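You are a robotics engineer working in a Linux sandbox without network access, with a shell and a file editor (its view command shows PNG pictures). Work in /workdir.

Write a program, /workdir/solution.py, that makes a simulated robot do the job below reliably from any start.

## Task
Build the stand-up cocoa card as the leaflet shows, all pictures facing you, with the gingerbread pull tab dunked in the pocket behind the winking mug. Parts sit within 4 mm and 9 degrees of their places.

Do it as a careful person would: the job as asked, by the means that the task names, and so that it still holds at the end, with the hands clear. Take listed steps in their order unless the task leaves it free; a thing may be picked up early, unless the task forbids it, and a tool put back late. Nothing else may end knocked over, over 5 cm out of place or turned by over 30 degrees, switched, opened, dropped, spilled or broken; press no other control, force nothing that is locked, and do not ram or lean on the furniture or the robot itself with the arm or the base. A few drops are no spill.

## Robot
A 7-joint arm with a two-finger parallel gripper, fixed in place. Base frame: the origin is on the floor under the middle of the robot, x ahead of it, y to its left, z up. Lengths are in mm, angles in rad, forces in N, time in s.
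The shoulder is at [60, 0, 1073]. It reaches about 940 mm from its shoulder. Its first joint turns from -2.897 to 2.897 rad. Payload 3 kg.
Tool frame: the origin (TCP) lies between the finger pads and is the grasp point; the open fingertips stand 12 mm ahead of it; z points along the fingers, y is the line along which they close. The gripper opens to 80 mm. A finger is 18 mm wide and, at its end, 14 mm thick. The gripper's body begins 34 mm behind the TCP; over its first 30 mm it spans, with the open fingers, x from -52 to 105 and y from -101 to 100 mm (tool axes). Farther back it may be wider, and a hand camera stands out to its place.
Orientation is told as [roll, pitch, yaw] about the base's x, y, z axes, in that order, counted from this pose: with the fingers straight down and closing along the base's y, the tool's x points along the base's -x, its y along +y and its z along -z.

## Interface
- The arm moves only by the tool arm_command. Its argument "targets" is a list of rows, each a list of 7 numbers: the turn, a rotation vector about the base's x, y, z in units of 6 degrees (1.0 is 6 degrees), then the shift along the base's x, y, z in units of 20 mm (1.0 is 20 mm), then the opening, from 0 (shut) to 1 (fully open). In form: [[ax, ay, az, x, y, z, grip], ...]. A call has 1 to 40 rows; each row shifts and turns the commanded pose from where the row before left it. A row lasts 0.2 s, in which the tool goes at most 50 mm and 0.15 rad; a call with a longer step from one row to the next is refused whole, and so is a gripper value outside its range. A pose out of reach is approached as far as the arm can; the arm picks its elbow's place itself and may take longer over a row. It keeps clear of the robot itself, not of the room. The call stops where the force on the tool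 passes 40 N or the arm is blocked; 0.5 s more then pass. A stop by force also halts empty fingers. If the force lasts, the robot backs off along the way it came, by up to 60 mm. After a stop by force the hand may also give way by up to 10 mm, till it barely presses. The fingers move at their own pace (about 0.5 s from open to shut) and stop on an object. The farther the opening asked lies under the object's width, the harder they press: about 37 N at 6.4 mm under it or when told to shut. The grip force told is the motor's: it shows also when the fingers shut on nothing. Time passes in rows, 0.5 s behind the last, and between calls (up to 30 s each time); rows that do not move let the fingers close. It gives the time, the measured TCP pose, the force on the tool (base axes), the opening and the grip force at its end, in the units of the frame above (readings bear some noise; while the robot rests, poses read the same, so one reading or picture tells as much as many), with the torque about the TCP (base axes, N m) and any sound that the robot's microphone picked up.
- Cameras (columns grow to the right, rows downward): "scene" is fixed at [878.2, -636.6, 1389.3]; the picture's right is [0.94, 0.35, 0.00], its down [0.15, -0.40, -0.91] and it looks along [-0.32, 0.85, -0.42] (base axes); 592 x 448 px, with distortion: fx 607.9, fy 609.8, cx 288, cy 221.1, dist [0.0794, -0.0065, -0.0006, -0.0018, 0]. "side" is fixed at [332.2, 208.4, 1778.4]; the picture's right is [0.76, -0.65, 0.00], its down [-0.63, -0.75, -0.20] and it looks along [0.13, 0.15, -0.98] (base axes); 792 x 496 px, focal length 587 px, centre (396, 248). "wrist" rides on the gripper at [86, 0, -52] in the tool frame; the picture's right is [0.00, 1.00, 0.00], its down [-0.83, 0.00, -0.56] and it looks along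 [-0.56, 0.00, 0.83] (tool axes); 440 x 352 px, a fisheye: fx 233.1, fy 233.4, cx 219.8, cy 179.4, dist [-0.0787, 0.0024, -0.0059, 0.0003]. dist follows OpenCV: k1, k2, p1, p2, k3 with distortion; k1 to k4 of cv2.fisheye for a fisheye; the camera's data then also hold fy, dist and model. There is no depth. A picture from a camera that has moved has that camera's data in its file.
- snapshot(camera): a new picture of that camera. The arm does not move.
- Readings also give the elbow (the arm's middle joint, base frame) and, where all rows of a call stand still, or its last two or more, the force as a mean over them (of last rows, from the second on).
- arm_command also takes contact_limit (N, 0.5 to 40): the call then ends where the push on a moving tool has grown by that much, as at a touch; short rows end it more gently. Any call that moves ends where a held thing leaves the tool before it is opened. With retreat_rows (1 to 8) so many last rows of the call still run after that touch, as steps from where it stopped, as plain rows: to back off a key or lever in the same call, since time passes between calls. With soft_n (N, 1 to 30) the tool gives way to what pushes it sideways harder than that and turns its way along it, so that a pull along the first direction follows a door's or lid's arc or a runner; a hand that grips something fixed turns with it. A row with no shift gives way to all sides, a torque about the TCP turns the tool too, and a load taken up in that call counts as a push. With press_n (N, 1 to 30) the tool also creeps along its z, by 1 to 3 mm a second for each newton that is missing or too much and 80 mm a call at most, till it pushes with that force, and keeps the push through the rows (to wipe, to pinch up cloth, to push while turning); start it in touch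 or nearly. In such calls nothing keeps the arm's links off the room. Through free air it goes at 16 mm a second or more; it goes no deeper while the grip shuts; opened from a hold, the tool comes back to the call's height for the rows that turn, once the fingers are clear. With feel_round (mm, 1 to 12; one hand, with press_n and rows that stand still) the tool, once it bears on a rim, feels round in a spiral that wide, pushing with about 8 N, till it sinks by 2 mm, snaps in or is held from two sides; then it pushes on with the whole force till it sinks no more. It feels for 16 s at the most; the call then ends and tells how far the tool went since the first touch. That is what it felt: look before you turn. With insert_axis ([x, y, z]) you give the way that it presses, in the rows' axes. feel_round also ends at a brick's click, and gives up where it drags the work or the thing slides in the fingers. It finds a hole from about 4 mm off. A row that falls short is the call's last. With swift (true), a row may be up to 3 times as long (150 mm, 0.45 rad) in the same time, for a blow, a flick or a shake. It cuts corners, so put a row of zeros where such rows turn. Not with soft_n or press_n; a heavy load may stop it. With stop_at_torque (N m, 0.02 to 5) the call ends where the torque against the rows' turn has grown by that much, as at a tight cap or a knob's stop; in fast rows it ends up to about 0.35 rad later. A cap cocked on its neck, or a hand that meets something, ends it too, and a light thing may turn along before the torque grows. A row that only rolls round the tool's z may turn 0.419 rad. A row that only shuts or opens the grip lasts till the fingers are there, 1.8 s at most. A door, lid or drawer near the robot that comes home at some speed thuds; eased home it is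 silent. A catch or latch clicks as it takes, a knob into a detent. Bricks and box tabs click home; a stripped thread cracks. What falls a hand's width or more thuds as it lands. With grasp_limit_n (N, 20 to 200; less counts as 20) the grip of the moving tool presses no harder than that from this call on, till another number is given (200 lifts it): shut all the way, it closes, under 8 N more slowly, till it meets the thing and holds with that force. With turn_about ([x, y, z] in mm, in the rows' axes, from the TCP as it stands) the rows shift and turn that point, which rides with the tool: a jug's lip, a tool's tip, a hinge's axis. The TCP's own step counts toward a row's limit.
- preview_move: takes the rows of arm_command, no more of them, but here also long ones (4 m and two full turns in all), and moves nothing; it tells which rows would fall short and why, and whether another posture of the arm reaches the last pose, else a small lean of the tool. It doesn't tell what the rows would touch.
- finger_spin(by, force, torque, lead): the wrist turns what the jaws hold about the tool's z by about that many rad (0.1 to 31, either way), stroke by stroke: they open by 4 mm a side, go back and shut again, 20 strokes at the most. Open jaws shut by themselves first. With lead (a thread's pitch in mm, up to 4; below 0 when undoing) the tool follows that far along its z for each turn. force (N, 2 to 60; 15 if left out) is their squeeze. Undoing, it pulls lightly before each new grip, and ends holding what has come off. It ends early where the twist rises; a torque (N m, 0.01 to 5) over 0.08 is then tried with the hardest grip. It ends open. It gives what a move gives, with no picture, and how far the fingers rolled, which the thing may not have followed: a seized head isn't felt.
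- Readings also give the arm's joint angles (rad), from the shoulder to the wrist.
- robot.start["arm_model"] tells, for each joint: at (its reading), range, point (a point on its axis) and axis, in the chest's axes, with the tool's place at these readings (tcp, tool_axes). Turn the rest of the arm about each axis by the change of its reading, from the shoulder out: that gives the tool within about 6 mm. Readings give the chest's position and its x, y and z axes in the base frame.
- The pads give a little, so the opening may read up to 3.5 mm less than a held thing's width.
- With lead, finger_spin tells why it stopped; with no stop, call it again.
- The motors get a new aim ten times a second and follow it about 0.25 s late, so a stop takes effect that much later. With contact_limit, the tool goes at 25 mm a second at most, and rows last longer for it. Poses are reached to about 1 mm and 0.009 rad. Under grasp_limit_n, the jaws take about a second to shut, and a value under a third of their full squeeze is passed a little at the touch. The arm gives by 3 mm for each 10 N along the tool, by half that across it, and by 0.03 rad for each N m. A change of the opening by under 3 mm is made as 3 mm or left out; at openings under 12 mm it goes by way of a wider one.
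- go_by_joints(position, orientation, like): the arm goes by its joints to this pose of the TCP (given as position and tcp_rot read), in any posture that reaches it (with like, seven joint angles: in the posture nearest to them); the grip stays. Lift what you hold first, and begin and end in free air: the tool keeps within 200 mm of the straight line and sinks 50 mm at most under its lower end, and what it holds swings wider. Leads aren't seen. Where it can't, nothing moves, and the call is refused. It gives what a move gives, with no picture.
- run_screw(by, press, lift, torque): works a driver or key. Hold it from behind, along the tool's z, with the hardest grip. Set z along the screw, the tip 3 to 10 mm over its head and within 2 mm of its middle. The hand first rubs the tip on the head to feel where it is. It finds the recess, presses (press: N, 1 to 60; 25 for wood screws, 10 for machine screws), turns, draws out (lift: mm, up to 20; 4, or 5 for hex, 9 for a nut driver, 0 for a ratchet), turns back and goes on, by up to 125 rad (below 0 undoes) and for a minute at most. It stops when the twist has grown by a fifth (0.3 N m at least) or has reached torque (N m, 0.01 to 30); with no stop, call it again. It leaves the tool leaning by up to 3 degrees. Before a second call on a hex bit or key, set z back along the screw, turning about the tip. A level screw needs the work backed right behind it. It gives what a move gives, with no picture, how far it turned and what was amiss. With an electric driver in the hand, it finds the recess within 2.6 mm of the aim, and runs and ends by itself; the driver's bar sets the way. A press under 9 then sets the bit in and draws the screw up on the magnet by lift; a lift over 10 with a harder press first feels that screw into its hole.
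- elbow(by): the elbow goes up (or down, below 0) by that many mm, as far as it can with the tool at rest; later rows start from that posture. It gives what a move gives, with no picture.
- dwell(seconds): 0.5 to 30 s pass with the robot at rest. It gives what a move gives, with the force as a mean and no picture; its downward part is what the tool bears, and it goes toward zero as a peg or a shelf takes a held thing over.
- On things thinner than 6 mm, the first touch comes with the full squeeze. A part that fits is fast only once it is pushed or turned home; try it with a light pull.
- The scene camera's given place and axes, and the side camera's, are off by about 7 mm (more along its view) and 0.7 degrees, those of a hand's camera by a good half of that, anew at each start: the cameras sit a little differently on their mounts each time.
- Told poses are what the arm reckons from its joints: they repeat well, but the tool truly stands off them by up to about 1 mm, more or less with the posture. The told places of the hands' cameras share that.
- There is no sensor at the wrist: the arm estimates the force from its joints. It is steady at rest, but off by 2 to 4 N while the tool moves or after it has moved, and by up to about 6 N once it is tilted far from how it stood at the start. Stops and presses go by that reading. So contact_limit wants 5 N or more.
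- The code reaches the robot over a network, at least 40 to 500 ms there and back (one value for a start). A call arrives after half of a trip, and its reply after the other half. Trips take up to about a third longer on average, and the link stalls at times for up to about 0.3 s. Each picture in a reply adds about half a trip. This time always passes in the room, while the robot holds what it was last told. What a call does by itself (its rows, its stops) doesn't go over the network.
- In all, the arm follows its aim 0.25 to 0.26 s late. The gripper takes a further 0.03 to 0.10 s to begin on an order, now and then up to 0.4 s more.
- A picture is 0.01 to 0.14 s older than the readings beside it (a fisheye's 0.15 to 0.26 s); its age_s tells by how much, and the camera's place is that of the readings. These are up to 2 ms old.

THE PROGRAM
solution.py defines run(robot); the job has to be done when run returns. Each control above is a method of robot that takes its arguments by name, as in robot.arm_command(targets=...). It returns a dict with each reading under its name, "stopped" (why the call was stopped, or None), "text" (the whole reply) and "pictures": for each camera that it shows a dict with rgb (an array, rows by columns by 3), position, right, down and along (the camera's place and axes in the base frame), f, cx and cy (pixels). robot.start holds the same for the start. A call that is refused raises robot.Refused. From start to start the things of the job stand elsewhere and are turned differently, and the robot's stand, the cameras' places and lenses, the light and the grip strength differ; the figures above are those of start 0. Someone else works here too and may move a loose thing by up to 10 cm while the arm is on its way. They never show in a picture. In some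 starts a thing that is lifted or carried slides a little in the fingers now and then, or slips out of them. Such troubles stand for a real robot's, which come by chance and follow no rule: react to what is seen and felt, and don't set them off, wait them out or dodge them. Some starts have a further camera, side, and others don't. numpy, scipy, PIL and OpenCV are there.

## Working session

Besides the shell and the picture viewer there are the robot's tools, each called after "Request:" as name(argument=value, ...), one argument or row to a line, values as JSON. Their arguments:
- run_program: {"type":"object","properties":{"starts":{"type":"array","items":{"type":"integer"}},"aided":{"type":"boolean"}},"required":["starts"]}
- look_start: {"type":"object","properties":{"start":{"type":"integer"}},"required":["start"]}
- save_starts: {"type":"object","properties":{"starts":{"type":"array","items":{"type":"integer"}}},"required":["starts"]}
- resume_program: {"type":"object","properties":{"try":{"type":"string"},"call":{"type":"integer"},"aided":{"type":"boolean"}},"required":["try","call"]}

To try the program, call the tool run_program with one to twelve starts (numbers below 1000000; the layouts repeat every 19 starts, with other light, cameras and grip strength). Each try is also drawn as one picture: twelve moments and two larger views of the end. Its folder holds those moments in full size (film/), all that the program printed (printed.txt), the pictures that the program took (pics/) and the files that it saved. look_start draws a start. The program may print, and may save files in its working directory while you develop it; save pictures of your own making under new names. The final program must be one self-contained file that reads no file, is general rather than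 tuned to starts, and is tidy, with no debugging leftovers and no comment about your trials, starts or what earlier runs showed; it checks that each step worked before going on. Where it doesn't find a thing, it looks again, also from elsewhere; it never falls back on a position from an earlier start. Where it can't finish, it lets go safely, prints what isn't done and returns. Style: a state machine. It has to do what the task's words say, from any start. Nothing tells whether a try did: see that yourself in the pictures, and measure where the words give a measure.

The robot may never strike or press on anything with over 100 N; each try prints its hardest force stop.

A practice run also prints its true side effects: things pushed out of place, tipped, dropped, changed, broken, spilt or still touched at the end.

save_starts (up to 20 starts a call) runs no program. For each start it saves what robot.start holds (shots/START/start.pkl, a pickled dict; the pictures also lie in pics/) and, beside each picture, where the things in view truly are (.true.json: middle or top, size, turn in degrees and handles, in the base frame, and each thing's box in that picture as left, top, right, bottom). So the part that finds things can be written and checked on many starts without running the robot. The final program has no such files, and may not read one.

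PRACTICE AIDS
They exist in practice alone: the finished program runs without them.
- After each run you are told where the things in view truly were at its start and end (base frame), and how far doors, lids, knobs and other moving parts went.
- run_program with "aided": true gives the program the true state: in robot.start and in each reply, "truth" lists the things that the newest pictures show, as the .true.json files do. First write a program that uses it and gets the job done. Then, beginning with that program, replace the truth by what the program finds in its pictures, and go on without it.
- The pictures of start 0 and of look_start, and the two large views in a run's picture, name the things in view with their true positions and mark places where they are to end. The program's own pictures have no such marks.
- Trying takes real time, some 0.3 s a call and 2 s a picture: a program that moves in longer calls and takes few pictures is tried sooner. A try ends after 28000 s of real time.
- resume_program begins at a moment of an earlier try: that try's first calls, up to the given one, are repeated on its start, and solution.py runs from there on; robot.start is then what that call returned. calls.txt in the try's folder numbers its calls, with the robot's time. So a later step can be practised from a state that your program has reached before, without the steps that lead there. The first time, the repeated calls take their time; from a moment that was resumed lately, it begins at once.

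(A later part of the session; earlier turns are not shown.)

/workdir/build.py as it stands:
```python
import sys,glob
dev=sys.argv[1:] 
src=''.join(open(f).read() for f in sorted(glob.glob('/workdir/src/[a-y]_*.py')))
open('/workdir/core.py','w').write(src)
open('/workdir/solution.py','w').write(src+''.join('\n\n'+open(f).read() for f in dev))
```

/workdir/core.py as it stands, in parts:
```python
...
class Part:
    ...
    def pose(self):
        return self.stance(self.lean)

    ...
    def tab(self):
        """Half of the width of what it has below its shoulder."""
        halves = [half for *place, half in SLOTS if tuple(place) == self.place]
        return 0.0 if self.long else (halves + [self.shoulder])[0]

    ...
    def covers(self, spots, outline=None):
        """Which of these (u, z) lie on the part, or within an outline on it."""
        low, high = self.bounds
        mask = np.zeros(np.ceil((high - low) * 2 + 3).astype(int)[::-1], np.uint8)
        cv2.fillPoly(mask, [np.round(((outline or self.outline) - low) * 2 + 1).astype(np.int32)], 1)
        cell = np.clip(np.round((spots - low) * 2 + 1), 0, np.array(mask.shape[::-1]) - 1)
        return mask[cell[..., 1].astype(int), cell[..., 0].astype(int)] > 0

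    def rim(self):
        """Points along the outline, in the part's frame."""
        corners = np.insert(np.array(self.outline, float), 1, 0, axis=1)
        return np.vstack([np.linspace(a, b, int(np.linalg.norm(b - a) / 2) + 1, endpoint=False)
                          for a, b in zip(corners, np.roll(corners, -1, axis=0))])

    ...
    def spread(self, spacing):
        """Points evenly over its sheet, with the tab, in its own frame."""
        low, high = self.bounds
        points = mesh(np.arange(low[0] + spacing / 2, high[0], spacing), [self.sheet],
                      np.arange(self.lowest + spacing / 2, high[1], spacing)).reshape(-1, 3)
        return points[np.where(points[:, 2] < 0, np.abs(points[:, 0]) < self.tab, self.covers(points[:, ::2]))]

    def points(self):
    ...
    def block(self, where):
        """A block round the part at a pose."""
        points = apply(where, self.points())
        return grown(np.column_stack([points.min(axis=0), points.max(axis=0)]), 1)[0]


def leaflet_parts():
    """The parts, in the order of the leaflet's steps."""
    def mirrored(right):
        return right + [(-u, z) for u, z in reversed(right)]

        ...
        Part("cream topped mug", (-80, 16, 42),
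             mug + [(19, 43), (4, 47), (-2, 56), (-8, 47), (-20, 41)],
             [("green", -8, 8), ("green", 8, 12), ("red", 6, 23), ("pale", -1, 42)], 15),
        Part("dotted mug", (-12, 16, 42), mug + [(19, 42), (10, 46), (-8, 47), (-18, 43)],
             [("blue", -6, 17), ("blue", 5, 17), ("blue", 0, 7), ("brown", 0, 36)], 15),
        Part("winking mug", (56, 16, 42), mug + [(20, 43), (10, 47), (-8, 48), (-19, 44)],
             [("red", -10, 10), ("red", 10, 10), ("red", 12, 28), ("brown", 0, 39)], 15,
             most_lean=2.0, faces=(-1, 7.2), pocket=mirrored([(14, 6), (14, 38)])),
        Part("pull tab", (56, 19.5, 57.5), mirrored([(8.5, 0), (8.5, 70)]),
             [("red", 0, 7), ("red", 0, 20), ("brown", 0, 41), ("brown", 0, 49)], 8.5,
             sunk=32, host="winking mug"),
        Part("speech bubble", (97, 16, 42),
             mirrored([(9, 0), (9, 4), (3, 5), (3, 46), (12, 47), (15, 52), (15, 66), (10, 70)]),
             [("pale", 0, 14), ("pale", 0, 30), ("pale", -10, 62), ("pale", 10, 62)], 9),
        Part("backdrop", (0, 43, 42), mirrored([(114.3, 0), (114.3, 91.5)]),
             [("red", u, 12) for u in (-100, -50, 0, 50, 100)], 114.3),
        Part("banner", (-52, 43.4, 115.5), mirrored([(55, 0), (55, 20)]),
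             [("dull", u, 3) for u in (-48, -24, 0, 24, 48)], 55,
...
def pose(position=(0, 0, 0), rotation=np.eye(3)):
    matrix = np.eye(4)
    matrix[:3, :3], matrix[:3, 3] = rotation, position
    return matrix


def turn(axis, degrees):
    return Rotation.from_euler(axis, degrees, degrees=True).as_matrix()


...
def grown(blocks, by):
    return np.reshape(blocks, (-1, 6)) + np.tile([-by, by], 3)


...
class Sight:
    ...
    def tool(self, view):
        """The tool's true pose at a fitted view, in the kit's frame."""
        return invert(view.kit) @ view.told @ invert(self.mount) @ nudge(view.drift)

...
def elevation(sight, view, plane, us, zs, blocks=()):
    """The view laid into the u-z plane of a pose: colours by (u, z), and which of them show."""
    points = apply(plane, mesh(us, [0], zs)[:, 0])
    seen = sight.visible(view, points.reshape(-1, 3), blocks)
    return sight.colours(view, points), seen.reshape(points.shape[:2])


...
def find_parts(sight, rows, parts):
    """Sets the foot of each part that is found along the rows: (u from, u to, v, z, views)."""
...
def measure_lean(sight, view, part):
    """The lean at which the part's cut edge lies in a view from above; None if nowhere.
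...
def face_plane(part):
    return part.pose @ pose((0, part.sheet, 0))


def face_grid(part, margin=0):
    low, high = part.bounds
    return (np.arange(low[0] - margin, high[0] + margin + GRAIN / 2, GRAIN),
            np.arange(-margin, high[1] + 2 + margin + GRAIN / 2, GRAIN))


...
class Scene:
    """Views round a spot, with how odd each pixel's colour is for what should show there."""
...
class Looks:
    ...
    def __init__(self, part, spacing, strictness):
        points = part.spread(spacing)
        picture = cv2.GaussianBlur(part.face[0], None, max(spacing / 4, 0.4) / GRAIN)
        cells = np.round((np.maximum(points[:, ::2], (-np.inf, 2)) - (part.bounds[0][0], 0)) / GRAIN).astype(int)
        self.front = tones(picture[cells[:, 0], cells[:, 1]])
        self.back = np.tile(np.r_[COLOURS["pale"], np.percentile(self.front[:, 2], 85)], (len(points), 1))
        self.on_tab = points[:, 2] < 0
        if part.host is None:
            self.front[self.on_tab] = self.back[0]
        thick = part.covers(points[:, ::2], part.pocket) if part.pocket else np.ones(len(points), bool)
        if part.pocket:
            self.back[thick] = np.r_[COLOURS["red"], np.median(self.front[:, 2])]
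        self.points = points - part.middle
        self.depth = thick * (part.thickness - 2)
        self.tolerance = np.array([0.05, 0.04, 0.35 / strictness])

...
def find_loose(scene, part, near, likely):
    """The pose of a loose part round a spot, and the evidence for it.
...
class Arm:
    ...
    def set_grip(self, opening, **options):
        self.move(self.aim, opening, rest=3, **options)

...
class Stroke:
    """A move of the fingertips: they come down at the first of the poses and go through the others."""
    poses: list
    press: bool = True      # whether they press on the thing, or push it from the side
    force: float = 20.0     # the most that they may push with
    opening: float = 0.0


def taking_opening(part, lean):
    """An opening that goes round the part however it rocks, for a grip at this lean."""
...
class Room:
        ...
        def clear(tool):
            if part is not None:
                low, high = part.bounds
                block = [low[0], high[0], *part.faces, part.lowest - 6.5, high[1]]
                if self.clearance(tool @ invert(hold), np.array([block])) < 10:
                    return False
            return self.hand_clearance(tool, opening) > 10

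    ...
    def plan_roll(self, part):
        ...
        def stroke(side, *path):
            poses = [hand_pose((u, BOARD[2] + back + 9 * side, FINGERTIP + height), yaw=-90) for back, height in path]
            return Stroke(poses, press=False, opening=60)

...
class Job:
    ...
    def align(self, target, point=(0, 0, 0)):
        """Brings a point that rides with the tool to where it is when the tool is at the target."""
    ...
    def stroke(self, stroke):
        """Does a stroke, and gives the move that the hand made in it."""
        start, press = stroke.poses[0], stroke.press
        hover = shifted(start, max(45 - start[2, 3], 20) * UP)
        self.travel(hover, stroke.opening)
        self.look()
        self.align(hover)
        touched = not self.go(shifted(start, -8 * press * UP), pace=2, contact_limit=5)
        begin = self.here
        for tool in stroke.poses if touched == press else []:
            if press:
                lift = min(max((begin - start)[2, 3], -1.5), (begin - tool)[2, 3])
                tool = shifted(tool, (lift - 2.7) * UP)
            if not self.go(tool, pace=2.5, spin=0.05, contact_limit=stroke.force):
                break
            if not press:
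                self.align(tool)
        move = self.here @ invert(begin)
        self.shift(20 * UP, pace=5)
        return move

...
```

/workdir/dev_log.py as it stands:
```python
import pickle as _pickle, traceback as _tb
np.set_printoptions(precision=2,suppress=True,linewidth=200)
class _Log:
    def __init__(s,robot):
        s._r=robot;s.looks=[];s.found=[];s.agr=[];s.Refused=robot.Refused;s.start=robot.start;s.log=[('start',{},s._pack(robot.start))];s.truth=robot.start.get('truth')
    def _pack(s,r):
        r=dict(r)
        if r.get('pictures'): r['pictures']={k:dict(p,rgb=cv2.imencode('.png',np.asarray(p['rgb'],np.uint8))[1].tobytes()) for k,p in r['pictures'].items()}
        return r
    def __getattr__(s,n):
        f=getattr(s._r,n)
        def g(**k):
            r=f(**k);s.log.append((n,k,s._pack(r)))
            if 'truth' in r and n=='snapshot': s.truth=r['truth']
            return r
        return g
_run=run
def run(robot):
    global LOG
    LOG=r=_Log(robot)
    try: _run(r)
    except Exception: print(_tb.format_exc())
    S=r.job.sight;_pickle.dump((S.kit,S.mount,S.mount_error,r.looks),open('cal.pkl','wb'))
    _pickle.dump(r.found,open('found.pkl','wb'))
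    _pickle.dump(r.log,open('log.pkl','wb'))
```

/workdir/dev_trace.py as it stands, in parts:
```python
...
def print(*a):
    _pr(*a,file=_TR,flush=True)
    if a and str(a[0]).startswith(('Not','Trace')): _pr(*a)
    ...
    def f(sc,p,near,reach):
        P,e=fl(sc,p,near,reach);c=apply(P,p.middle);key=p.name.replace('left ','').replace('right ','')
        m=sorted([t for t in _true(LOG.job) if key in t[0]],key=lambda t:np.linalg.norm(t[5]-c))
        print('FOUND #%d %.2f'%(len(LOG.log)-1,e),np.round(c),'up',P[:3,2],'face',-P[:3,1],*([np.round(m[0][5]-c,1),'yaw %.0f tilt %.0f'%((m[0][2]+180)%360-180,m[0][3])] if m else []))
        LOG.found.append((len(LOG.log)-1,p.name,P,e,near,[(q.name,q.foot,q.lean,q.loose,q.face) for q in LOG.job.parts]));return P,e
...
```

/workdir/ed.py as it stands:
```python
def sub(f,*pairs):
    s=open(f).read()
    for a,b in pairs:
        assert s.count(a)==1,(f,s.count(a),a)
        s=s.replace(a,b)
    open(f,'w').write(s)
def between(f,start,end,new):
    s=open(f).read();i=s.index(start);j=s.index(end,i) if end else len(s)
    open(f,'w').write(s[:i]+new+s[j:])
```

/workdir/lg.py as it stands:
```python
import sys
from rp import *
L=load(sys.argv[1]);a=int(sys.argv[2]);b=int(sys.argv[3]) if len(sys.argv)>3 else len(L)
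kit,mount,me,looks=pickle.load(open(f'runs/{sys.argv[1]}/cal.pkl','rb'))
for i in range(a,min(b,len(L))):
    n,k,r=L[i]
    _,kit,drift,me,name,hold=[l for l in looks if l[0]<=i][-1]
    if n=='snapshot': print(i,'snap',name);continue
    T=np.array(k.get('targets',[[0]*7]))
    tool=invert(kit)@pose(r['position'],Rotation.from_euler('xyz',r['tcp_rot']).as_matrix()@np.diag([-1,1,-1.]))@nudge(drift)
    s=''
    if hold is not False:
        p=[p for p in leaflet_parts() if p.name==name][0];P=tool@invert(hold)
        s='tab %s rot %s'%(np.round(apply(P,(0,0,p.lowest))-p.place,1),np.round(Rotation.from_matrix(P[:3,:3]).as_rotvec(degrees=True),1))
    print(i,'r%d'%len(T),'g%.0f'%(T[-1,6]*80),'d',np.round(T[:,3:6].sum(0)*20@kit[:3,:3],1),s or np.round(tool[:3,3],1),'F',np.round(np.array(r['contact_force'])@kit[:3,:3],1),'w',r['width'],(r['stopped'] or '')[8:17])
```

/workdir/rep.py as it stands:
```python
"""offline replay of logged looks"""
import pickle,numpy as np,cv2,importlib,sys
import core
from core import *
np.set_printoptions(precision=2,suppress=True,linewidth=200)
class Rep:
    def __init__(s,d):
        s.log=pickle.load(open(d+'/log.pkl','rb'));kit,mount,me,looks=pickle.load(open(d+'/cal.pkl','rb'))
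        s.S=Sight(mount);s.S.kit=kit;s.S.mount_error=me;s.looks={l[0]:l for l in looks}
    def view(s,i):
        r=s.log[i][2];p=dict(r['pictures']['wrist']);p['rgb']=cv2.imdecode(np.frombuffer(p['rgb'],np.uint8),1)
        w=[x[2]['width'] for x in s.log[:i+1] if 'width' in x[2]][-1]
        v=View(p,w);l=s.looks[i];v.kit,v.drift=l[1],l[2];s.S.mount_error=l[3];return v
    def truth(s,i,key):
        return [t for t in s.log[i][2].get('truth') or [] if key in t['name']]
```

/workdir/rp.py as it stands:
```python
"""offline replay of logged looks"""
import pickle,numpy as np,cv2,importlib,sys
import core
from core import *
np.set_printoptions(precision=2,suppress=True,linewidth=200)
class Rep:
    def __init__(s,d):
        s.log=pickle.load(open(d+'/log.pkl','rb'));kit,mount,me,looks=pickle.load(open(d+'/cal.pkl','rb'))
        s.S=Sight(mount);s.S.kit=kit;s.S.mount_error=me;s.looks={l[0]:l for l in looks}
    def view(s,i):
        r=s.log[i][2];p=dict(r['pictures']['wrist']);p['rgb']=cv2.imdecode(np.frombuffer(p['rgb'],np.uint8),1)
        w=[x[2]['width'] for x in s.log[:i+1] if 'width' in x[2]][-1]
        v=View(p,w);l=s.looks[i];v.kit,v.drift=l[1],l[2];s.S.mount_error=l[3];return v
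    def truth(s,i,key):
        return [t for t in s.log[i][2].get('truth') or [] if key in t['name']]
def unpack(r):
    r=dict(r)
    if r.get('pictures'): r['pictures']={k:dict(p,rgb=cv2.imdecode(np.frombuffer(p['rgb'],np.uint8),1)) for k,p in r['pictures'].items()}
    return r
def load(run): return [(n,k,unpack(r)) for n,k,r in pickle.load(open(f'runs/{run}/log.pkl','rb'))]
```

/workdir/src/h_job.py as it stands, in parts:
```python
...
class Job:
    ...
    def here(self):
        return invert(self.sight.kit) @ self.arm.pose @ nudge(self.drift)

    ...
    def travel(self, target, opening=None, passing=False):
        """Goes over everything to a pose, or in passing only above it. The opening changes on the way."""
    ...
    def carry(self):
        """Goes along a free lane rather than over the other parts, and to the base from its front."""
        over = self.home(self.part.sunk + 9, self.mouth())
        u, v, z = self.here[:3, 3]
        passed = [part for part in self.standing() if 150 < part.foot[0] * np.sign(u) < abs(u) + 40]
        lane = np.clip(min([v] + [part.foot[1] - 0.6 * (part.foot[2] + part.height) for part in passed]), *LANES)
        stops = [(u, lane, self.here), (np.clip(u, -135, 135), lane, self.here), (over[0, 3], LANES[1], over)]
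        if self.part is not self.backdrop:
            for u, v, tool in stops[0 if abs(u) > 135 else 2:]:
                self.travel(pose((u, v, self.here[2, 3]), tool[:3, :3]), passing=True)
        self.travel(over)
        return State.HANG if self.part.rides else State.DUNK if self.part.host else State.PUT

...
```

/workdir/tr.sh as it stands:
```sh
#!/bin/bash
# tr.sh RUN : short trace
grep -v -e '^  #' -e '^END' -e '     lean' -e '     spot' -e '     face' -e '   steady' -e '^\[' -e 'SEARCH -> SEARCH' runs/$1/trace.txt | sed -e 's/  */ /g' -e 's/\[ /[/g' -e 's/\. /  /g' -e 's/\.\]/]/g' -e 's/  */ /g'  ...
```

View /workdir/m.png

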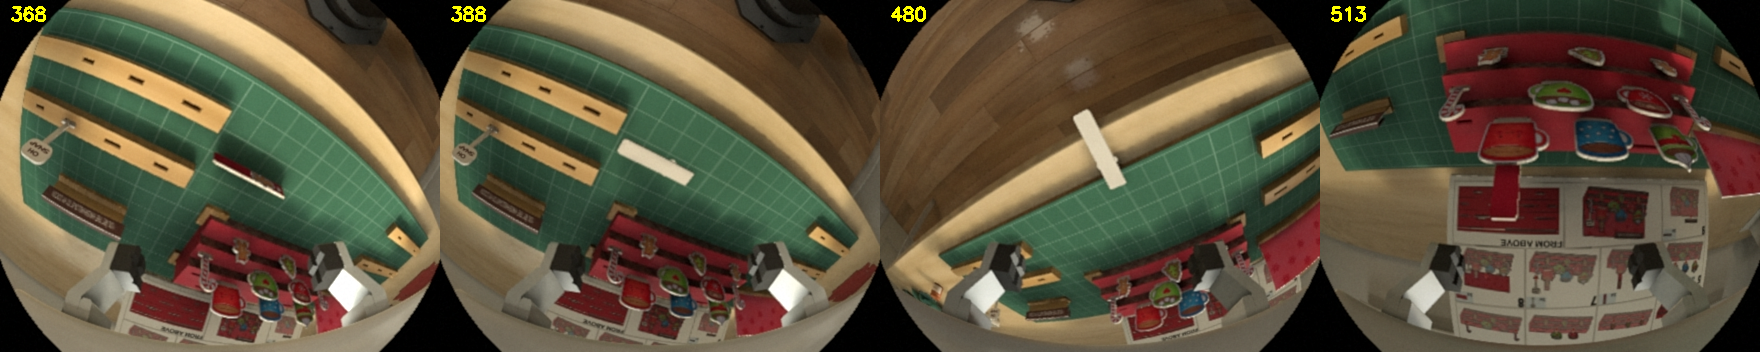

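```bash
cd /workdir && python3 lg.py 048_start117 197 207 | cut -c1-120; python3 lg.py 048_start117 474 481 | cut -c1-120; python3 - <<'E'
from rep import *
ims=[]
for d in ('runs/048_start116','runs/048_start110','runs/048_start118'):
    R=Rep(d);S=R.S;p=leaflet_parts()[10]
    i=[k for k in sorted(R.looks) if R.looks[k][4]=='pull tab'][0];v=R.view(i);u=S.tool(v)[0,3]
    find_parts(S,[(u-9,u+9,-85,13,[v])],[p]);p.lean=measure_lean(S,R.view([k for k in sorted(R.looks) if k>i][0]),p);R.view(i)
    us,zs=np.arange(-16,16.01,.125),np.arange(-2,74,.125)
    pic,_=elevation(S,v,face_plane(p),us,zs);im=np.ascontiguousarray(np.clip(pic*1.4,0,255).astype(np.uint8).transpose(1,0,2)[::-1,:,::-1])
    for z in range(0,75,10): y=int(len(zs)-1-(z+2)*8);cv2.line(im,(0,y),(20,y),(0,255,255));cv2.putText(im,str(z),(0,y-2),0,.4,(0,255,255))
    for uu in (-10,-8.5,8.5,10): x=int((uu+16)*8);im[::6,x]=(255,255,0)
    ims.append(im)
R=Rep('runs/048_start116');S=R.S;F=pickle.load(open('runs/048_start116/found.pkl','rb'));P=F[2][2]@pose((0,0,60.5),turn('y',180))
for i in [k for k in sorted(R.looks) if k<=F[2][0]][-2:]:
    v=R.view(i);pic,_=elevation(S,v,P,us,zs);im=np.ascontiguousarray(np.clip(pic,0,255).astype(np.uint8).transpose(1,0,2)[::-1,:,::-1])
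    for uu in (-10,-8.5,8.5,10): x=int((uu+16)*8);im[::6,x]=(255,0,0)
    ims.append(im)
cv2.imwrite('m.png',np.hstack(ims))
E
```

```text
197 snap left candy cane
198 r2 g0 d [-1.   0.   0.5] [ 350.1 -119.8   45.5] F [ 0.1 -0.4 -0.9] w 0.0 
199 r14 g0 d [  0.   0. -27.] [ 350.4 -120.5   18.8] F [-1.4  1.6 -0.8] w 0.0 
200 r1 g0 d [0. 0. 0.] [ 350.4 -120.5   18.9] F [-1.2  1.6 -0.8] w 0.0 
201 r19 g0 d [ -0. -45.   0.] [ 347.6 -158.6   25.7] F [-5.  14.1  5.6] w 0.0 
202 r2 g0 d [ 2.4 -6.7 -7.6] [ 348.  -160.7   25.4] F [-11.2  21.2  17.6] w 0.0 
203 r2 g0 d [  2.7  -7.1 -10.5] [ 349.5 -161.6   25.4] F [-2.7  2.  -0.4] w 0.0 in row 2:
204 r2 g0 d [ 0.8 -4.9 -8.9] [ 349.1 -161.2   24.4] F [-1.1  8.   9.7] w 0.0 
205 r2 g0 d [ 1.1 -4.6 -7.2] [ 349.3 -161.3   24.3] F [-2.6 15.3 19. ] w 0.5 
206 r4 g0 d [-0.  0. 20.] [ 351.  -171.3   28.5] F [-2.7  1.1 -2.8] w 0.0 
474 r19 g0 d [ -0. -45.   0.] [249.3 -91.3  23.4] F [-1.1 13.8  4.2] w 0.0 
475 r2 g0 d [ 0.8 -6.8 -6. ] [249.8 -96.8  22.2] F [-4.2 13.9 12.5] w 0.0 
476 r2 g0 d [ 1.  -4.2 -6.4] [249.7 -97.   22.3] F [-5.7 22.9 19.9] w 0.0 
477 r2 g0 d [ 0.6 -2.5 -5.8] [249.8 -97.1  22.1] F [-5.8 26.9 26.5] w 0.0 
478 r2 g0 d [ 0.4 -1.7 -5.2] [249.7 -96.7  21.3] F [-1.2  2.5 -1.9] w 0.0 in row 2:
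479 r4 g0 d [ 0.  0. 20.] [250.7 -97.1  41.8] F [-0.7  0.8 -3. ] w 0.0 
480 r23 g0 d [  0.    0.  222.4] [250.1 -97.2 264.4] F [ 0.3  0.4 -2.9] w 0.0 
```

View /workdir/m.png

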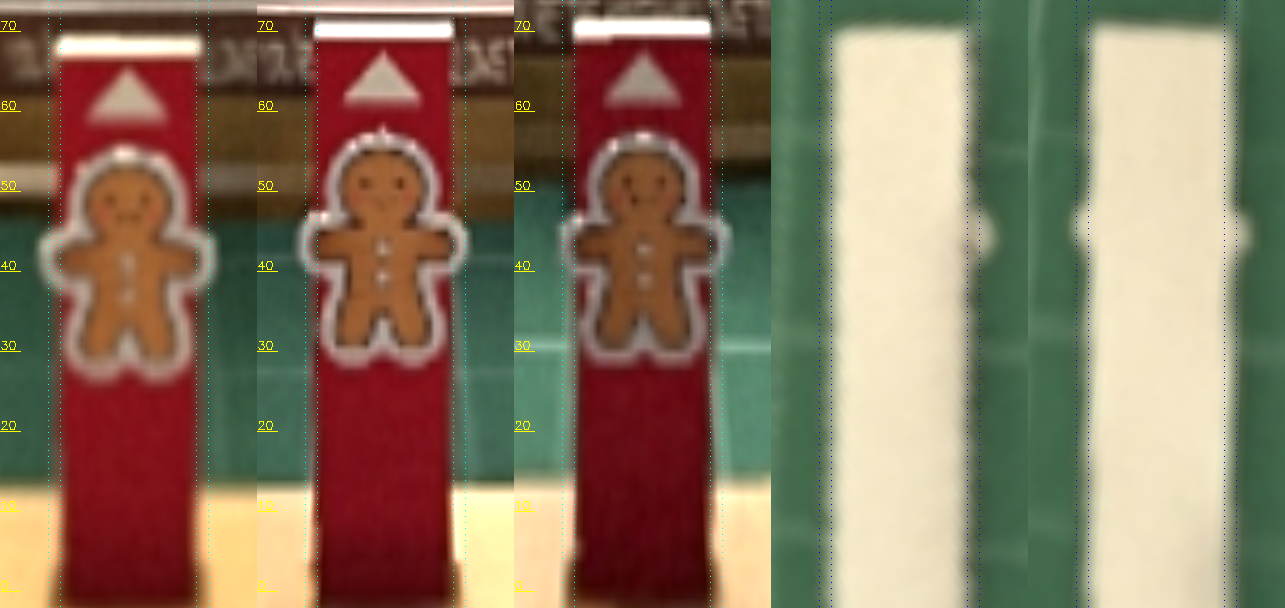

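```bash
cd /workdir && cp core.py core_old.py && python3 - <<'E'
from ed import *
sub('src/b_kit.py',
("mirrored([(8.5, 0), (8.5, 70)]),","\n             mirrored([(8.5, 0), (8.5, 40), (10.4, 42), (10.4, 46), (8.5, 47.5), (8.5, 70)]),"),
("(56, 19.5, 57.5), \n","(56, 19.5, 57.5),\n"),
("""        return points[np.where(points[:, 2] < 0, np.abs(points[:, 0]) < self.tab, self.covers(points[:, ::2]))]
""","""        return points[self.solid(points)]
"""),
("""    def rim(self):""","""    def solid(self, points):
        \"\"\"Which of these points of its own frame lie on it or on its tab.\"\"\"
        return np.where(points[:, 2] < 0, np.abs(points[:, 0]) < self.tab, self.covers(points[:, ::2]))

    def rim(self):"""))
sub('src/e_stray.py',
("""        points = part.spread(spacing)
        picture""","""        points = part.spread(spacing)
        telling = points[~part.solid(2 * part.middle - points)]     # which way round it lies; these count more
        points = np.vstack([points] + [telling] * int(0.1 * len(points) / max(len(telling), 4)))
        picture"""))
sub('src/g_plan.py',
("""    opening: float = 0.0

""","""    opening: float = 0.0
    exact: bool = False     # whether each pose has to be met closely

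"""),
("return Stroke(poses, press=False, opening=60)","return Stroke(poses, press=False, opening=60, exact=True)"))
sub('src/h_job.py',("""            if not press:
                self.align(tool)""","""            if stroke.exact:
                self.align(tool)"""))
E
python3 build.py dev_trace.py dev_log.py; cat > pt.py <<'E'
from rep import *
import glob,os,sys
new=leaflet_parts()[10];print(len(new.spread(1.55)),(~new.solid(2*new.middle-new.spread(1.55))).sum())
for d in sys.argv[1:]:
    try: F=[f for f in pickle.load(open(d+'/found.pkl','rb')) if f[1]=='pull tab']
    except Exception: continue
    if not F: continue
    R=Rep(d);S=R.S
    for i,name,P,e,near,st in F[:7]:
        parts=leaflet_parts()
        for p,(n,foot,lean,loose,face) in zip(parts,st): p.foot,p.lean,p.loose,p.face=foot,lean,loose,face
        p=parts[10];a,m=p.face;k=(len(face_grid(p)[0])-len(a));p.face=(np.pad(a,((k//2,k-k//2),(0,0),(0,0)),constant_values=float(np.percentile(a,97))),None)
        views=[R.view(j) for j in sorted(R.looks) if j<=i][-4:] if False else [R.view(j) for j in [j for j in sorted(R.looks) if j<=i][-4:]]
        std=[q for q in parts if q.foot is not None]
        for v in views: v.screens=grown([q.block(q.pose) for q in std],2)
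        sc=Scene(S,views,std);out=[]
        for L in (P,P@pose((0,0,60.5),turn('y',180))):
            Q,ev=find_loose(sc,p,near,L);out.append('%s %s %.2f'%(np.round(Q[:3,2],1),'U' if Q[2,1]<-.5 else 'D' if Q[2,1]>.5 else 'S',ev))
        print(d[5:],i,'old',np.round(P[:3,2],1),'%.1f'%e,'|',*out)
E
python3 pt.py runs/048_start116 runs/03[0-5]* runs/02[6-9]* 2>&1 | tail -40
```

```text
570 9
048_start116 372 old [ 1. -0. -0.] 1.6 | [ 1. -0. -0.] S 1.41 [-1.  0.  0.] S 1.43
048_start116 392 old [ 1. -0. -0.] 3.6 | [-1.  0. -0.] D 3.48 [-1.  0.  0.] D 3.48
048_start116 409 old [ 1.  -0.1 -0. ] 3.6 | [-1.  0.  0.] D 3.48 [-1.   0.1  0. ] D 3.47
048_start116 428 old [ 0.2 -1.  -0. ] 3.6 | [-0.2  1.   0. ] D 3.48 [-0.2  1.   0. ] D 3.48
048_start116 447 old [-0. -1. -0.] 3.6 | [0. 1. 0.] D 3.46 [0. 1. 0.] D 3.46
048_start116 465 old [-0.  -1.  -0.2] 2.8 | [0.  1.  0.2] D 2.58 [0.  1.  0.2] D 2.58
048_start116 482 old [-0.  -1.  -0.2] 2.5 | [-0.  -1.  -0.2] D 2.10 [0.  1.  0.2] D 2.22
030_start1 1151 old [ 0. -1.  0.] 3.5 | [-0. -1. -0.] D 3.32 [-0. -1.  0.] D 3.32
030_start1 1160 old [ 0. -1. -0.] 3.5 | [-0. -1. -0.] D 3.35 [-0. -1. -0.] D 3.35
030_start1 1175 old [0.  1.  0.2] 2.1 | [0.  1.  0.2] D 1.09 [-0.  -1.  -0.2] D 1.23
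030_start1 1192 old [0.  1.  0.2] 2.1 | [ 0.  -1.  -0.2] D 1.27 [ 0.  -1.  -0.2] D 1.27
030_start1 1208 old [0.  1.  0.2] 2.1 | [0.  1.  0.2] D 1.02 [-0.  -1.  -0.2] D 1.17
030_start1 1223 old [0.  1.  0.2] 2.0 | [0.  1.  0.2] D 0.95 [-0.  -1.  -0.2] D 1.09
030_start1 1238 old [0.  1.  0.2] 2.0 | [0.  1.  0.2] D 0.84 [-0.  -1.  -0.2] D 0.98
030_start13 529 old [-0.   0.6  0.8] 0.5 | [0.  0.6 0.8] U 1.06 [-0.1 -0.5 -0.9] U 1.05
030_start13 545 old [-0.   0.7  0.8] 0.8 | [-0.   0.6  0.8] U 1.09 [-0.1 -0.5 -0.9] S 0.99
030_start13 561 old [-0.   0.6  0.8] 0.7 | [-0.   0.6  0.8] U 1.01 [-0.1 -0.5 -0.9] S 1.01
033_start11 365 old [-0.   0.8 -0.6] 1.8 | [ 0.   0.8 -0.6] U 1.63 [ 0.   0.8 -0.6] U 1.63
033_start11 373 old [-0.   0.8 -0.6] 1.9 | [ 0.   0.8 -0.6] U 1.82 [ 0.   0.8 -0.6] U 1.82
033_start11 388 old [0. 1. 0.] 2.2 | [ 0.  1. -0.] U 2.09 [ 0.  1. -0.] U 2.09
035_start14 478 old [ 0.9 -0.3 -0.3] 0.5 | [ 0.8 -0.4 -0.4] U 0.59 [-0.7 -0.4 -0.6] U 0.61
035_start14 487 old [-0.7 -0.3 -0.6] 0.5 | [-0.7 -0.4 -0.6] U 0.59 [-0.6 -0.4 -0.7] S 0.67
035_start14 495 old [-1.   0.2  0.2] 0.9 | [-1.   0.2  0.2] U 0.79 [-1.   0.2  0.2] U 0.79
035_start14 504 old [-1.   0.2 -0.1] 0.1 | [-0.6 -0.4 -0.7] S 0.42 [ 0.9 -0.4  0. ] S 0.36
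035_start14 513 old [-1.   0.2  0.1] 0.0 | [-0.7 -0.4 -0.6] U 0.56 [ 0.8 -0.4 -0.4] U 0.38
035_start14 521 old [-1.   0.2  0.2] 0.9 | [-1.   0.2  0.2] U 0.81 [-1.   0.2  0.2] U 0.81
035_start14 530 old [-1.   0.2  0.2] -0.1 | [-1.   0.2 -0.1] S 0.45 [ 0.9 -0.4 -0.1] S 0.46
```

```bash
cd /workdir && cp -r src bak/src_049 && python3 - <<'E'
from ed import *
sub('src/h_job.py',
('''        """Goes along a free lane rather than over the other parts, and to the base from its front."""
''','''        """Goes along a free lane rather than over the other parts, and to the base from its front.

        The backdrop comes from the side, leaning forward: behind the base the hand couldn't pick it up.
        """
'''),
("""        if self.part is not self.backdrop:
            for u, v, tool in stops[0 if abs(u) > 135 else 2:]:
                self.travel(pose((u, v, self.here[2, 3]), tool[:3, :3]), passing=True)
""","""        stops = stops[0 if abs(u) > 135 else 2:]
        if self.part is self.backdrop:
            leaning = pose(rotation=turn("x", 5 - self.grip.put_lean)) @ over
            stops = [(u, v, leaning), (*over[:2, 3], leaning)] if v > 0 else []
        for u, v, tool in stops:
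            self.travel(pose((u, v, self.here[2, 3]), tool[:3, :3]), passing=True)
"""))
E
cat > dev_bd.py <<'E'
import random
def _drops():
    Job.waiting=property(lambda s:[p for p in s.parts if p.name not in SKIP and p not in s.placed and p.name not in s.undone])
    carry=Job.carry
    def c(self):
        if 'rng' not in LOG.__dict__:
            LOG.rng=random.Random(int(sum(LOG.start['position'])*10)+SEED);LOG.n=0
        if self.part is not self.backdrop or LOG.n>=NDROP: return carry(self)
        LOG.n+=1;self.tries.clear();LOG.left=SHARE(LOG.rng,self)*260
        if LOG.n>1: self.travel(pose((-260,35,31))@self.grip.hold)
        print('DROP at u %.0f'%(LOG.left-260),len(LOG.log))
        move=self.arm.move
        def m(target,opening=None,**kw):
            a=self.arm.aim;d=np.linalg.norm((target-a)[:2,3])
            if d<LOG.left: LOG.left-=d;return move(target,opening,**kw)
            n=int(d/35)+1;row=((target-a)[:3,3]/20/n).tolist();j=int(round(LOG.left/d*n));w=(self.part.thickness+8)/80
            self.arm.reading=LOG.arm_command(targets=[[0,0,0]+row+[0.]]*max(j-1,0)+[[0,0,0]+row+[w]]*min(2,n-max(j-1,0))+[[0,0,0]+row+[w]]*max(n-max(j-1,0)-2,0))
            self.arm.aim=self.arm.pose;self.arm.opening=w*80;self.arm.set_grip(w*80+4);raise Slipped
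        self.arm.move=m
        try: return carry(self)
        finally: del self.arm.move
    Job.carry=c
_drops()
E
cat > dev_cfg.py <<'E'
SEED=1;NDROP=3;SKIP=["banner"];SHARE=lambda r,j:r.uniform(0.03,0.95)
E
python3 build.py dev_trace.py dev_log.py dev_cfg.py dev_bd.py
```

```text
(no output)
```

Request:
run_program(
  starts=[8,12,16,13],
  aided=true,
)

```text
start 8: the program ran to its end; ended at 1149 s after 636 calls; force stops 0; side effects: none; picture: runs/049_start8/film.png
truly, at the start (base frame, mm): gingerbread man cutout middle [658.0, 64.0, 764.0], turned -45.0 degrees; tree biscuit cutout middle [630.0, 183.0, 767.0], turned -45.0 degrees; gingerbread girl cutout middle [583.0, 138.0, 766.0], turned -45.0 degrees; candy cane cutout middle [737.0, 76.0, 773.0], turned -45.0 degrees; snowflake cup cutout middle [311.0, 410.0, 770.0], turned -45.0 degrees; marshmallow cup cutout middle [219.0, 503.0, 770.0], turned -45.0 degrees; candy cane cutout middle [618.0, 103.0, 773.0], turned -45.0 degrees; cream topped mug cutout middle [376.0, 459.0, 777.0], turned -45.0 degrees; dotted mug cutout middle [270.0, 565.0, 773.0], turned -45.0 degrees; winking mug cutout middle [327.0, 513.0, 773.0], turned -45.0 degrees; speech bubble cutout middle [704.0, 110.0, 784.0], turned -45.0 degrees; gingerbread pull tab middle [665.0, 146.0, 784.0], turned -45.0 degrees; snowflake backdrop middle [397.0, 581.0, 795.0], turned -45.0 degrees; folded greeting banner middle [739.0, 202.0, 773.0], turned -45.0 degrees; green project board middle [530.0, 346.0, 755.0], turned -45.0 degrees; stepped card base middle [559.0, 375.0, 762.0], turned -45.0 degrees
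truly, at the end (base frame, mm): gingerbread man cutout middle [480.0, 388.0, 769.0], turned -35.0 degrees; tree biscuit cutout middle [528.0, 349.0, 768.0], turned -45.0 degrees; gingerbread girl cutout middle [578.0, 299.0, 767.0], turned -45.0 degrees; snowflake cup cutout middle [517.0, 402.0, 785.0], turned -45.0 degrees; marshmallow cup cutout middle [563.0, 353.0, 785.0], turned -45.0 degrees; candy cane cutout middle [618.0, 298.0, 788.0], turned -45.0 degrees; cream topped mug cutout middle [495.0, 386.0, 781.0], turned -86.0 degrees; dotted mug cutout middle [557.0, 397.0, 802.0], turned -45.0 degrees; winking mug cutout middle [608.0, 352.0, 802.0], turned -45.0 degrees; speech bubble cutout middle [637.0, 317.0, 813.0], turned -45.0 degrees; gingerbread pull tab middle [613.0, 351.0, 829.0], turned -45.0 degrees; snowflake backdrop middle [430.0, 395.0, 760.0], turned -79.0 degrees; folded greeting banner middle [739.0, 201.0, 773.0], turned -45.0 degrees; stepped card base middle [557.0, 374.0, 762.0], turned -45.0 degrees; green project board middle [530.0, 346.0, 755.0], turned -45.0 degrees; stand-up cocoa card leaflet middle [688.0, 621.0, 863.0], turned -52.0 degrees
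Not done: the backdrop (the arm couldn't go on safely).

start 12: the program ran to its end; ended at 1037 s after 561 calls; force stops 0; side effects: none; picture: runs/049_start12/film.png
truly, at the start (base frame, mm): gingerbread man cutout middle [622.0, 99.0, 764.0], turned -45.0 degrees; tree biscuit cutout middle [595.0, 218.0, 767.0], turned -45.0 degrees; gingerbread girl cutout middle [548.0, 173.0, 766.0], turned -45.0 degrees; candy cane cutout middle [702.0, 111.0, 773.0], turned -45.0 degrees; snowflake cup cutout middle [275.0, 446.0, 770.0], turned -45.0 degrees; marshmallow cup cutout middle [183.0, 538.0, 770.0], turned -45.0 degrees; candy cane cutout middle [583.0, 138.0, 773.0], turned -45.0 degrees; cream topped mug cutout middle [340.0, 494.0, 777.0], turned -45.0 degrees; dotted mug cutout middle [234.0, 600.0, 773.0], turned -45.0 degrees; winking mug cutout middle [292.0, 549.0, 773.0], turned -45.0 degrees; speech bubble cutout middle [668.0, 145.0, 784.0], turned -45.0 degrees; gingerbread pull tab middle [629.0, 181.0, 784.0], turned -45.0 degrees; snowflake backdrop middle [362.0, 617.0, 795.0], turned -45.0 degrees; folded greeting banner middle [704.0, 237.0, 773.0], turned -45.0 degrees
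truly, at the end (base frame, mm): gingerbread man cutout middle [445.0, 433.0, 765.0], turned -45.0 degrees; tree biscuit cutout middle [494.0, 384.0, 768.0], turned -45.0 degrees; gingerbread girl cutout middle [543.0, 335.0, 767.0], turned -45.0 degrees; candy cane cutout middle [583.0, 333.0, 788.0], turned -45.0 degrees; snowflake cup cutout middle [481.0, 436.0, 785.0], turned -45.0 degrees; marshmallow cup cutout middle [528.0, 388.0, 785.0], turned -45.0 degrees; candy cane cutout middle [445.0, 472.0, 788.0], turned -46.0 degrees; cream topped mug cutout middle [476.0, 482.0, 806.0], turned -45.0 degrees; dotted mug cutout middle [521.0, 431.0, 802.0], turned -45.0 degrees; winking mug cutout middle [573.0, 386.0, 802.0], turned -45.0 degrees; speech bubble cutout middle [605.0, 355.0, 813.0], turned -45.0 degrees; gingerbread pull tab middle [577.0, 385.0, 829.0], turned -45.0 degrees; snowflake backdrop middle [550.0, 532.0, 743.0], turned -45.0 degrees; folded greeting banner middle [704.0, 237.0, 773.0], turned -45.0 degrees; green project board middle [495.0, 382.0, 755.0], turned -45.0 degrees; stepped card base middle [522.0, 410.0, 762.0], turned -45.0 degrees
Not done: the backdrop (it fell and wasn't found).
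Not done: the cream topped mug (it wasn't seen to sit at its place).

start 16: the program ran to its end; ended at 1494 s after 811 calls; force stops 0; side effects: none; picture: runs/049_start16/film.png
truly, at the start (base frame, mm): gingerbread man cutout middle [693.0, 170.0, 764.0], turned -45.0 degrees; tree biscuit cutout middle [666.0, 289.0, 767.0], turned -45.0 degrees; gingerbread girl cutout middle [619.0, 244.0, 766.0], turned -45.0 degrees; candy cane cutout middle [772.0, 182.0, 773.0], turned -45.0 degrees; snowflake cup cutout middle [346.0, 517.0, 770.0], turned -45.0 degrees; marshmallow cup cutout middle [254.0, 609.0, 770.0], turned -45.0 degrees; candy cane cutout middle [654.0, 209.0, 773.0], turned -45.0 degrees; cream topped mug cutout middle [411.0, 565.0, 777.0], turned -45.0 degrees; dotted mug cutout middle [305.0, 671.0, 773.0], turned -45.0 degrees; winking mug cutout middle [362.0, 619.0, 773.0], turned -45.0 degrees; speech bubble cutout middle [739.0, 216.0, 784.0], turned -45.0 degrees; gingerbread pull tab middle [700.0, 252.0, 784.0], turned -45.0 degrees; snowflake backdrop middle [433.0, 687.0, 795.0], turned -45.0 degrees; folded greeting banner middle [774.0, 308.0, 773.0], turned -45.0 degrees
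truly, at the end (base frame, mm): gingerbread man cutout middle [516.0, 504.0, 765.0], turned -45.0 degrees; tree biscuit cutout middle [565.0, 455.0, 768.0], turned -45.0 degrees; gingerbread girl cutout middle [615.0, 405.0, 767.0], turned -45.0 degrees; candy cane cutout middle [655.0, 404.0, 788.0], turned -45.0 degrees; snowflake cup cutout middle [518.0, 451.0, 742.0], turned 5.0 degrees; marshmallow cup cutout middle [602.0, 460.0, 785.0], turned -45.0 degrees; candy cane cutout middle [528.0, 509.0, 764.0], turned 135.0 degrees; cream topped mug cutout middle [493.0, 454.0, 753.0], turned 39.0 degrees; dotted mug cutout middle [595.0, 503.0, 802.0], turned -45.0 degrees; winking mug cutout middle [646.0, 458.0, 802.0], turned -45.0 degrees; speech bubble cutout middle [674.0, 423.0, 813.0], turned -45.0 degrees; gingerbread pull tab middle [650.0, 458.0, 829.0], turned -45.0 degrees; snowflake backdrop middle [434.0, 520.0, 754.0], turned -58.0 degrees; folded greeting banner middle [774.0, 307.0, 773.0], turned -45.0 degrees; stepped card base middle [595.0, 480.0, 762.0], turned -45.0 degrees; green project board middle [565.0, 452.0, 755.0], turned -45.0 degrees
Not done: the backdrop (the arm couldn't go on safely).

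start 13: the program ran to its end; ended at 725 s after 457 calls; force stops 0; side effects: none; picture: runs/049_start13/film.png
truly, at the start (base frame, mm): gingerbread man cutout middle [693.0, -42.0, 764.0], turned -45.0 degrees; tree biscuit cutout middle [666.0, 77.0, 767.0], turned -45.0 degrees; gingerbread girl cutout middle [619.0, 32.0, 766.0], turned -45.0 degrees; candy cane cutout middle [772.0, -30.0, 773.0], turned -45.0 degrees; snowflake cup cutout middle [346.0, 304.0, 770.0], turned -45.0 degrees; marshmallow cup cutout middle [254.0, 396.0, 770.0], turned -45.0 degrees; candy cane cutout middle [654.0, -3.0, 773.0], turned -45.0 degrees; cream topped mug cutout middle [411.0, 352.0, 777.0], turned -45.0 degrees; dotted mug cutout middle [305.0, 459.0, 773.0], turned -45.0 degrees; winking mug cutout middle [362.0, 407.0, 773.0], turned -45.0 degrees; speech bubble cutout middle [739.0, 4.0, 784.0], turned -45.0 degrees; gingerbread pull tab middle [700.0, 40.0, 784.0], turned -45.0 degrees; snowflake backdrop middle [433.0, 475.0, 795.0], turned -45.0 degrees; folded greeting banner middle [774.0, 95.0, 773.0], turned -45.0 degrees; stepped card base middle [594.0, 269.0, 762.0], turned -45.0 degrees; green project board middle [566.0, 240.0, 755.0], turned -45.0 degrees
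truly, at the end (base frame, mm): gingerbread man cutout middle [516.0, 291.0, 765.0], turned -45.0 degrees; tree biscuit cutout middle [565.0, 242.0, 768.0], turned -45.0 degrees; gingerbread girl cutout middle [615.0, 192.0, 767.0], turned -45.0 degrees; candy cane cutout middle [654.0, 191.0, 788.0], turned -45.0 degrees; snowflake cup cutout middle [552.0, 293.0, 785.0], turned -45.0 degrees; marshmallow cup cutout middle [600.0, 246.0, 785.0], turned -45.0 degrees; candy cane cutout middle [516.0, 329.0, 788.0], turned -45.0 degrees; cream topped mug cutout middle [546.0, 337.0, 806.0], turned -45.0 degrees; dotted mug cutout middle [594.0, 290.0, 802.0], turned -45.0 degrees; winking mug cutout middle [645.0, 245.0, 802.0], turned -45.0 degrees; speech bubble cutout middle [674.0, 209.0, 813.0], turned -45.0 degrees; gingerbread pull tab middle [649.0, 245.0, 829.0], turned -45.0 degrees; snowflake backdrop middle [652.0, 365.0, 743.0], turned -41.0 degrees; folded greeting banner middle [774.0, 95.0, 773.0], turned -45.0 degrees; green project board middle [566.0, 240.0, 755.0], turned -45.0 degrees; stepped card base middle [594.0, 267.0, 762.0], turned -45.0 degrees
Not done: the backdrop (it fell where the hand has no room).
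```

```bash
cd /workdir; for s in 8 12 16 13; do echo "== $s"; ./tr.sh 049_start$s | awk '/DROP at/{f=1} f' | grep -v 'push left' | cut -c1-120 | head -22; done
```

```text
== 8
DROP at u -129 405
! #409 backdrop CARRY -> SEARCH [-1 43 159]
FOUND #418 1.70 [-174 34 49] up [0.03 -1 -0.05] [5.2 -5.6 10.9] yaw 1 tilt 90
FOUND #426 2.07 [-162 35 37] up [0.1 -0.99 -0.11] [-6.1 -7.5 22.7] yaw 1 tilt 90
STROKE press at [-257 41 32] by [28 -33 -1] twist 0 yaw -90 lean -14
FOUND #448 1.79 [-139 -10 39] up [-0.03 -0.99 -0.15] [-3.7 -4 19 ] yaw -6 tilt 99
STROKE press at [-241 30 30] by [24 0 1] twist 0 yaw -180 lean 0
FOUND #466 2.75 [-123 -40 24] up [-0.49 -0.86 -0.15] [-0.8 1.4 8 ] yaw -31 tilt 101
STROKE press at [-214 25 29] by [4 -4 -0] twist 0 yaw -180 lean 0
FOUND #485 2.81 [-120 -43 23] up [-0.49 -0.86 -0.15] [-0.8 0.6 9.1] yaw -31 tilt 99
STROKE press at [-210 24 29] by [4 -4 -0] twist 0 yaw -180 lean 0
FOUND #503 2.75 [-111 -49 24] up [-0.49 -0.86 -0.15] [-6.4 2.2 9.6] yaw -31 tilt 99
STROKE press at [-186 34 32] by [16 -27 -0] twist 0 yaw -184 lean 14
! look astray 525 [np.float64(0.42618384401114207)]
! #525 backdrop SEARCH -> LOCATE [-73 -78 189]
! #534 backdrop LOCATE -> SEARCH [-35 -73 248]
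! look astray 537 [np.float64(0.4349338900487126)]
! #537 backdrop SEARCH -> LOCATE [-73 -79 189]
! #548 backdrop LOCATE -> SEARCH [-35 -73 247]
! look astray 551 [np.float64(0.44103612815269255)]
! #551 backdrop SEARCH -> LOCATE [-73 -77 190]
! #562 backdrop LOCATE -> SEARCH [-37 -72 249]
== 12
DROP at u -33 445
! #449 backdrop CARRY -> SEARCH [-1 40 159]
FOUND #458 0.75 [-65 28 70] up [-0.04 -0.65 0.76] [-2.3 -3.3 8.9] yaw -3 tilt 37
FOUND #467 -0.40 [-86 38 57] up [0 -0.6 0.8] [22.3 -14 22.2] yaw -3 tilt 37
FOUND #475 0.56 [-53 28 74] up [-0.02 -0.61 0.79] [-13.1 -3.3 5.2] yaw -3 tilt 37
FOUND #484 -0.58 [36 10 71] up [0.25 -0.59 0.77] [-99.6 13.3 7.6] yaw -3 tilt 37
FOUND #492 -0.62 [-58 -65 127] up [0.78 -0.44 0.44] [-9.4 88.5 -48.4] yaw -3 tilt 37
FOUND #501 -0.07 [-84 27 73] up [-0.04 -0.63 0.78] [20.1 -4.1 5.9] yaw -3 tilt 37
FOUND #510 -1.94 [134 10 67] up [0.32 -0.21 0.92] [-201.1 13 11.7] yaw -3 tilt 37
FOUND #519 -1.08 [-419 -147 34] up [-0.14 -0.43 0.89] [355.3 169.9 44.7] yaw -3 tilt 37
FOUND #527 -0.97 [426 -83 24] up [0.09 -0.62 0.78] [-492.4 106.9 54.4] yaw -3 tilt 37
! #527 backdrop SEARCH -> GIVE_UP [239 -146 175]
Not done: the backdrop (it fell and wasn't found).
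Not done: the cream topped mug (it wasn't seen to sit at its place).
== 16
DROP at u -172 402
! #406 backdrop CARRY -> SEARCH [-1 42 159]
FOUND #415 1.21 [-190 20 37] up [-0.05 -1 0.04] [-30.6 -1.3 -8.5] yaw -1 tilt 90
FOUND #424 0.97 [-221 20 27] up [0.01 -0.99 -0.16] [3.6 -1.3 1.9] yaw -1 tilt 90
STROKE press at [-327 49 32] by [0 -24 -0] twist 0 yaw -90 lean 24
FOUND #442 2.39 [-220 1 21] up [0.09 -0.98 -0.19] [6.2 -0.2 7 ] yaw 3 tilt 99
STROKE press at [-328 25 29] by [24 0 0] twist 0 yaw -90 lean 0
FOUND #462 2.21 [-213 -14 21] up [-0.09 0.99 0.14] [6.9 13.2 6.8] yaw 4 tilt 99
! look astray 465 [np.float64(0.0)]
! #465 backdrop SLIDE -> LOCATE [-302 28 54]
! #474 backdrop LOCATE -> SEARCH [-55 -59 209]
FOUND #483 2.00 [-229 1 10] up [0.09 -0.98 -0.16] [19.9 -1.7 18 ] yaw 4 tilt 99
STROKE press at [-339 29 30] by [0 -17 -1] twist 0 yaw -90 lean 24
FOUND #501 2.15 [-229 -0 10] up [0.09 -0.98 -0.15] [21.4 -2.3 17.9] yaw 3 tilt 99
STROKE press at [-318 30 29] by [0 -17 -2] twist 0 yaw -90 lean 24
FOUND #520 2.11 [-228 -0 13] up [0.06 -0.99 -0.15] [21.1 -2.7 14.7] yaw 3 tilt 99
STROKE press at [-325 28 26] by [0 -17 -0] twist 0 yaw -90 lean 0
FOUND #539 2.15 [-230 -2 10] up [0.06 -0.99 -0.14] [25.5 -2.6 16.6] yaw 2 tilt 99
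! look astray 542 [np.float64(0.0)]
! #542 backdrop SLIDE -> LOCATE [-270 32 49]
! #553 backdrop LOCATE -> SEARCH [-55 -61 210]
FOUND #562 1.98 [-228 -5 10] up [0.02 -0.99 -0.15] [20.7 0.2 17 ] yaw 2 tilt 99
== 13
DROP at u -37 407
! #411 backdrop CARRY -> SEARCH [1 41 158]
FOUND #420 1.70 [-65 107 3] up [0.07 -0.94 0.34] [-1.4 2.5 -0.6] yaw 4 tilt 76
FOUND #428 1.80 [-67 109 2] up [0.07 -0.98 0.19] [4.2 -0.7 0.6] yaw 4 tilt 76
STROKE press at [-175 112 15] by [37 0 0] twist 0 yaw -90 lean 0
FOUND #447 1.67 [-27 106 2] up [0 -0.98 0.2 ] [-2.2 5.1 0.1] yaw 4 tilt 83
! #447 backdrop SLIDE -> GIVE_UP [-49 110 205]
Not done: the backdrop (it fell where the hand has no room).
```

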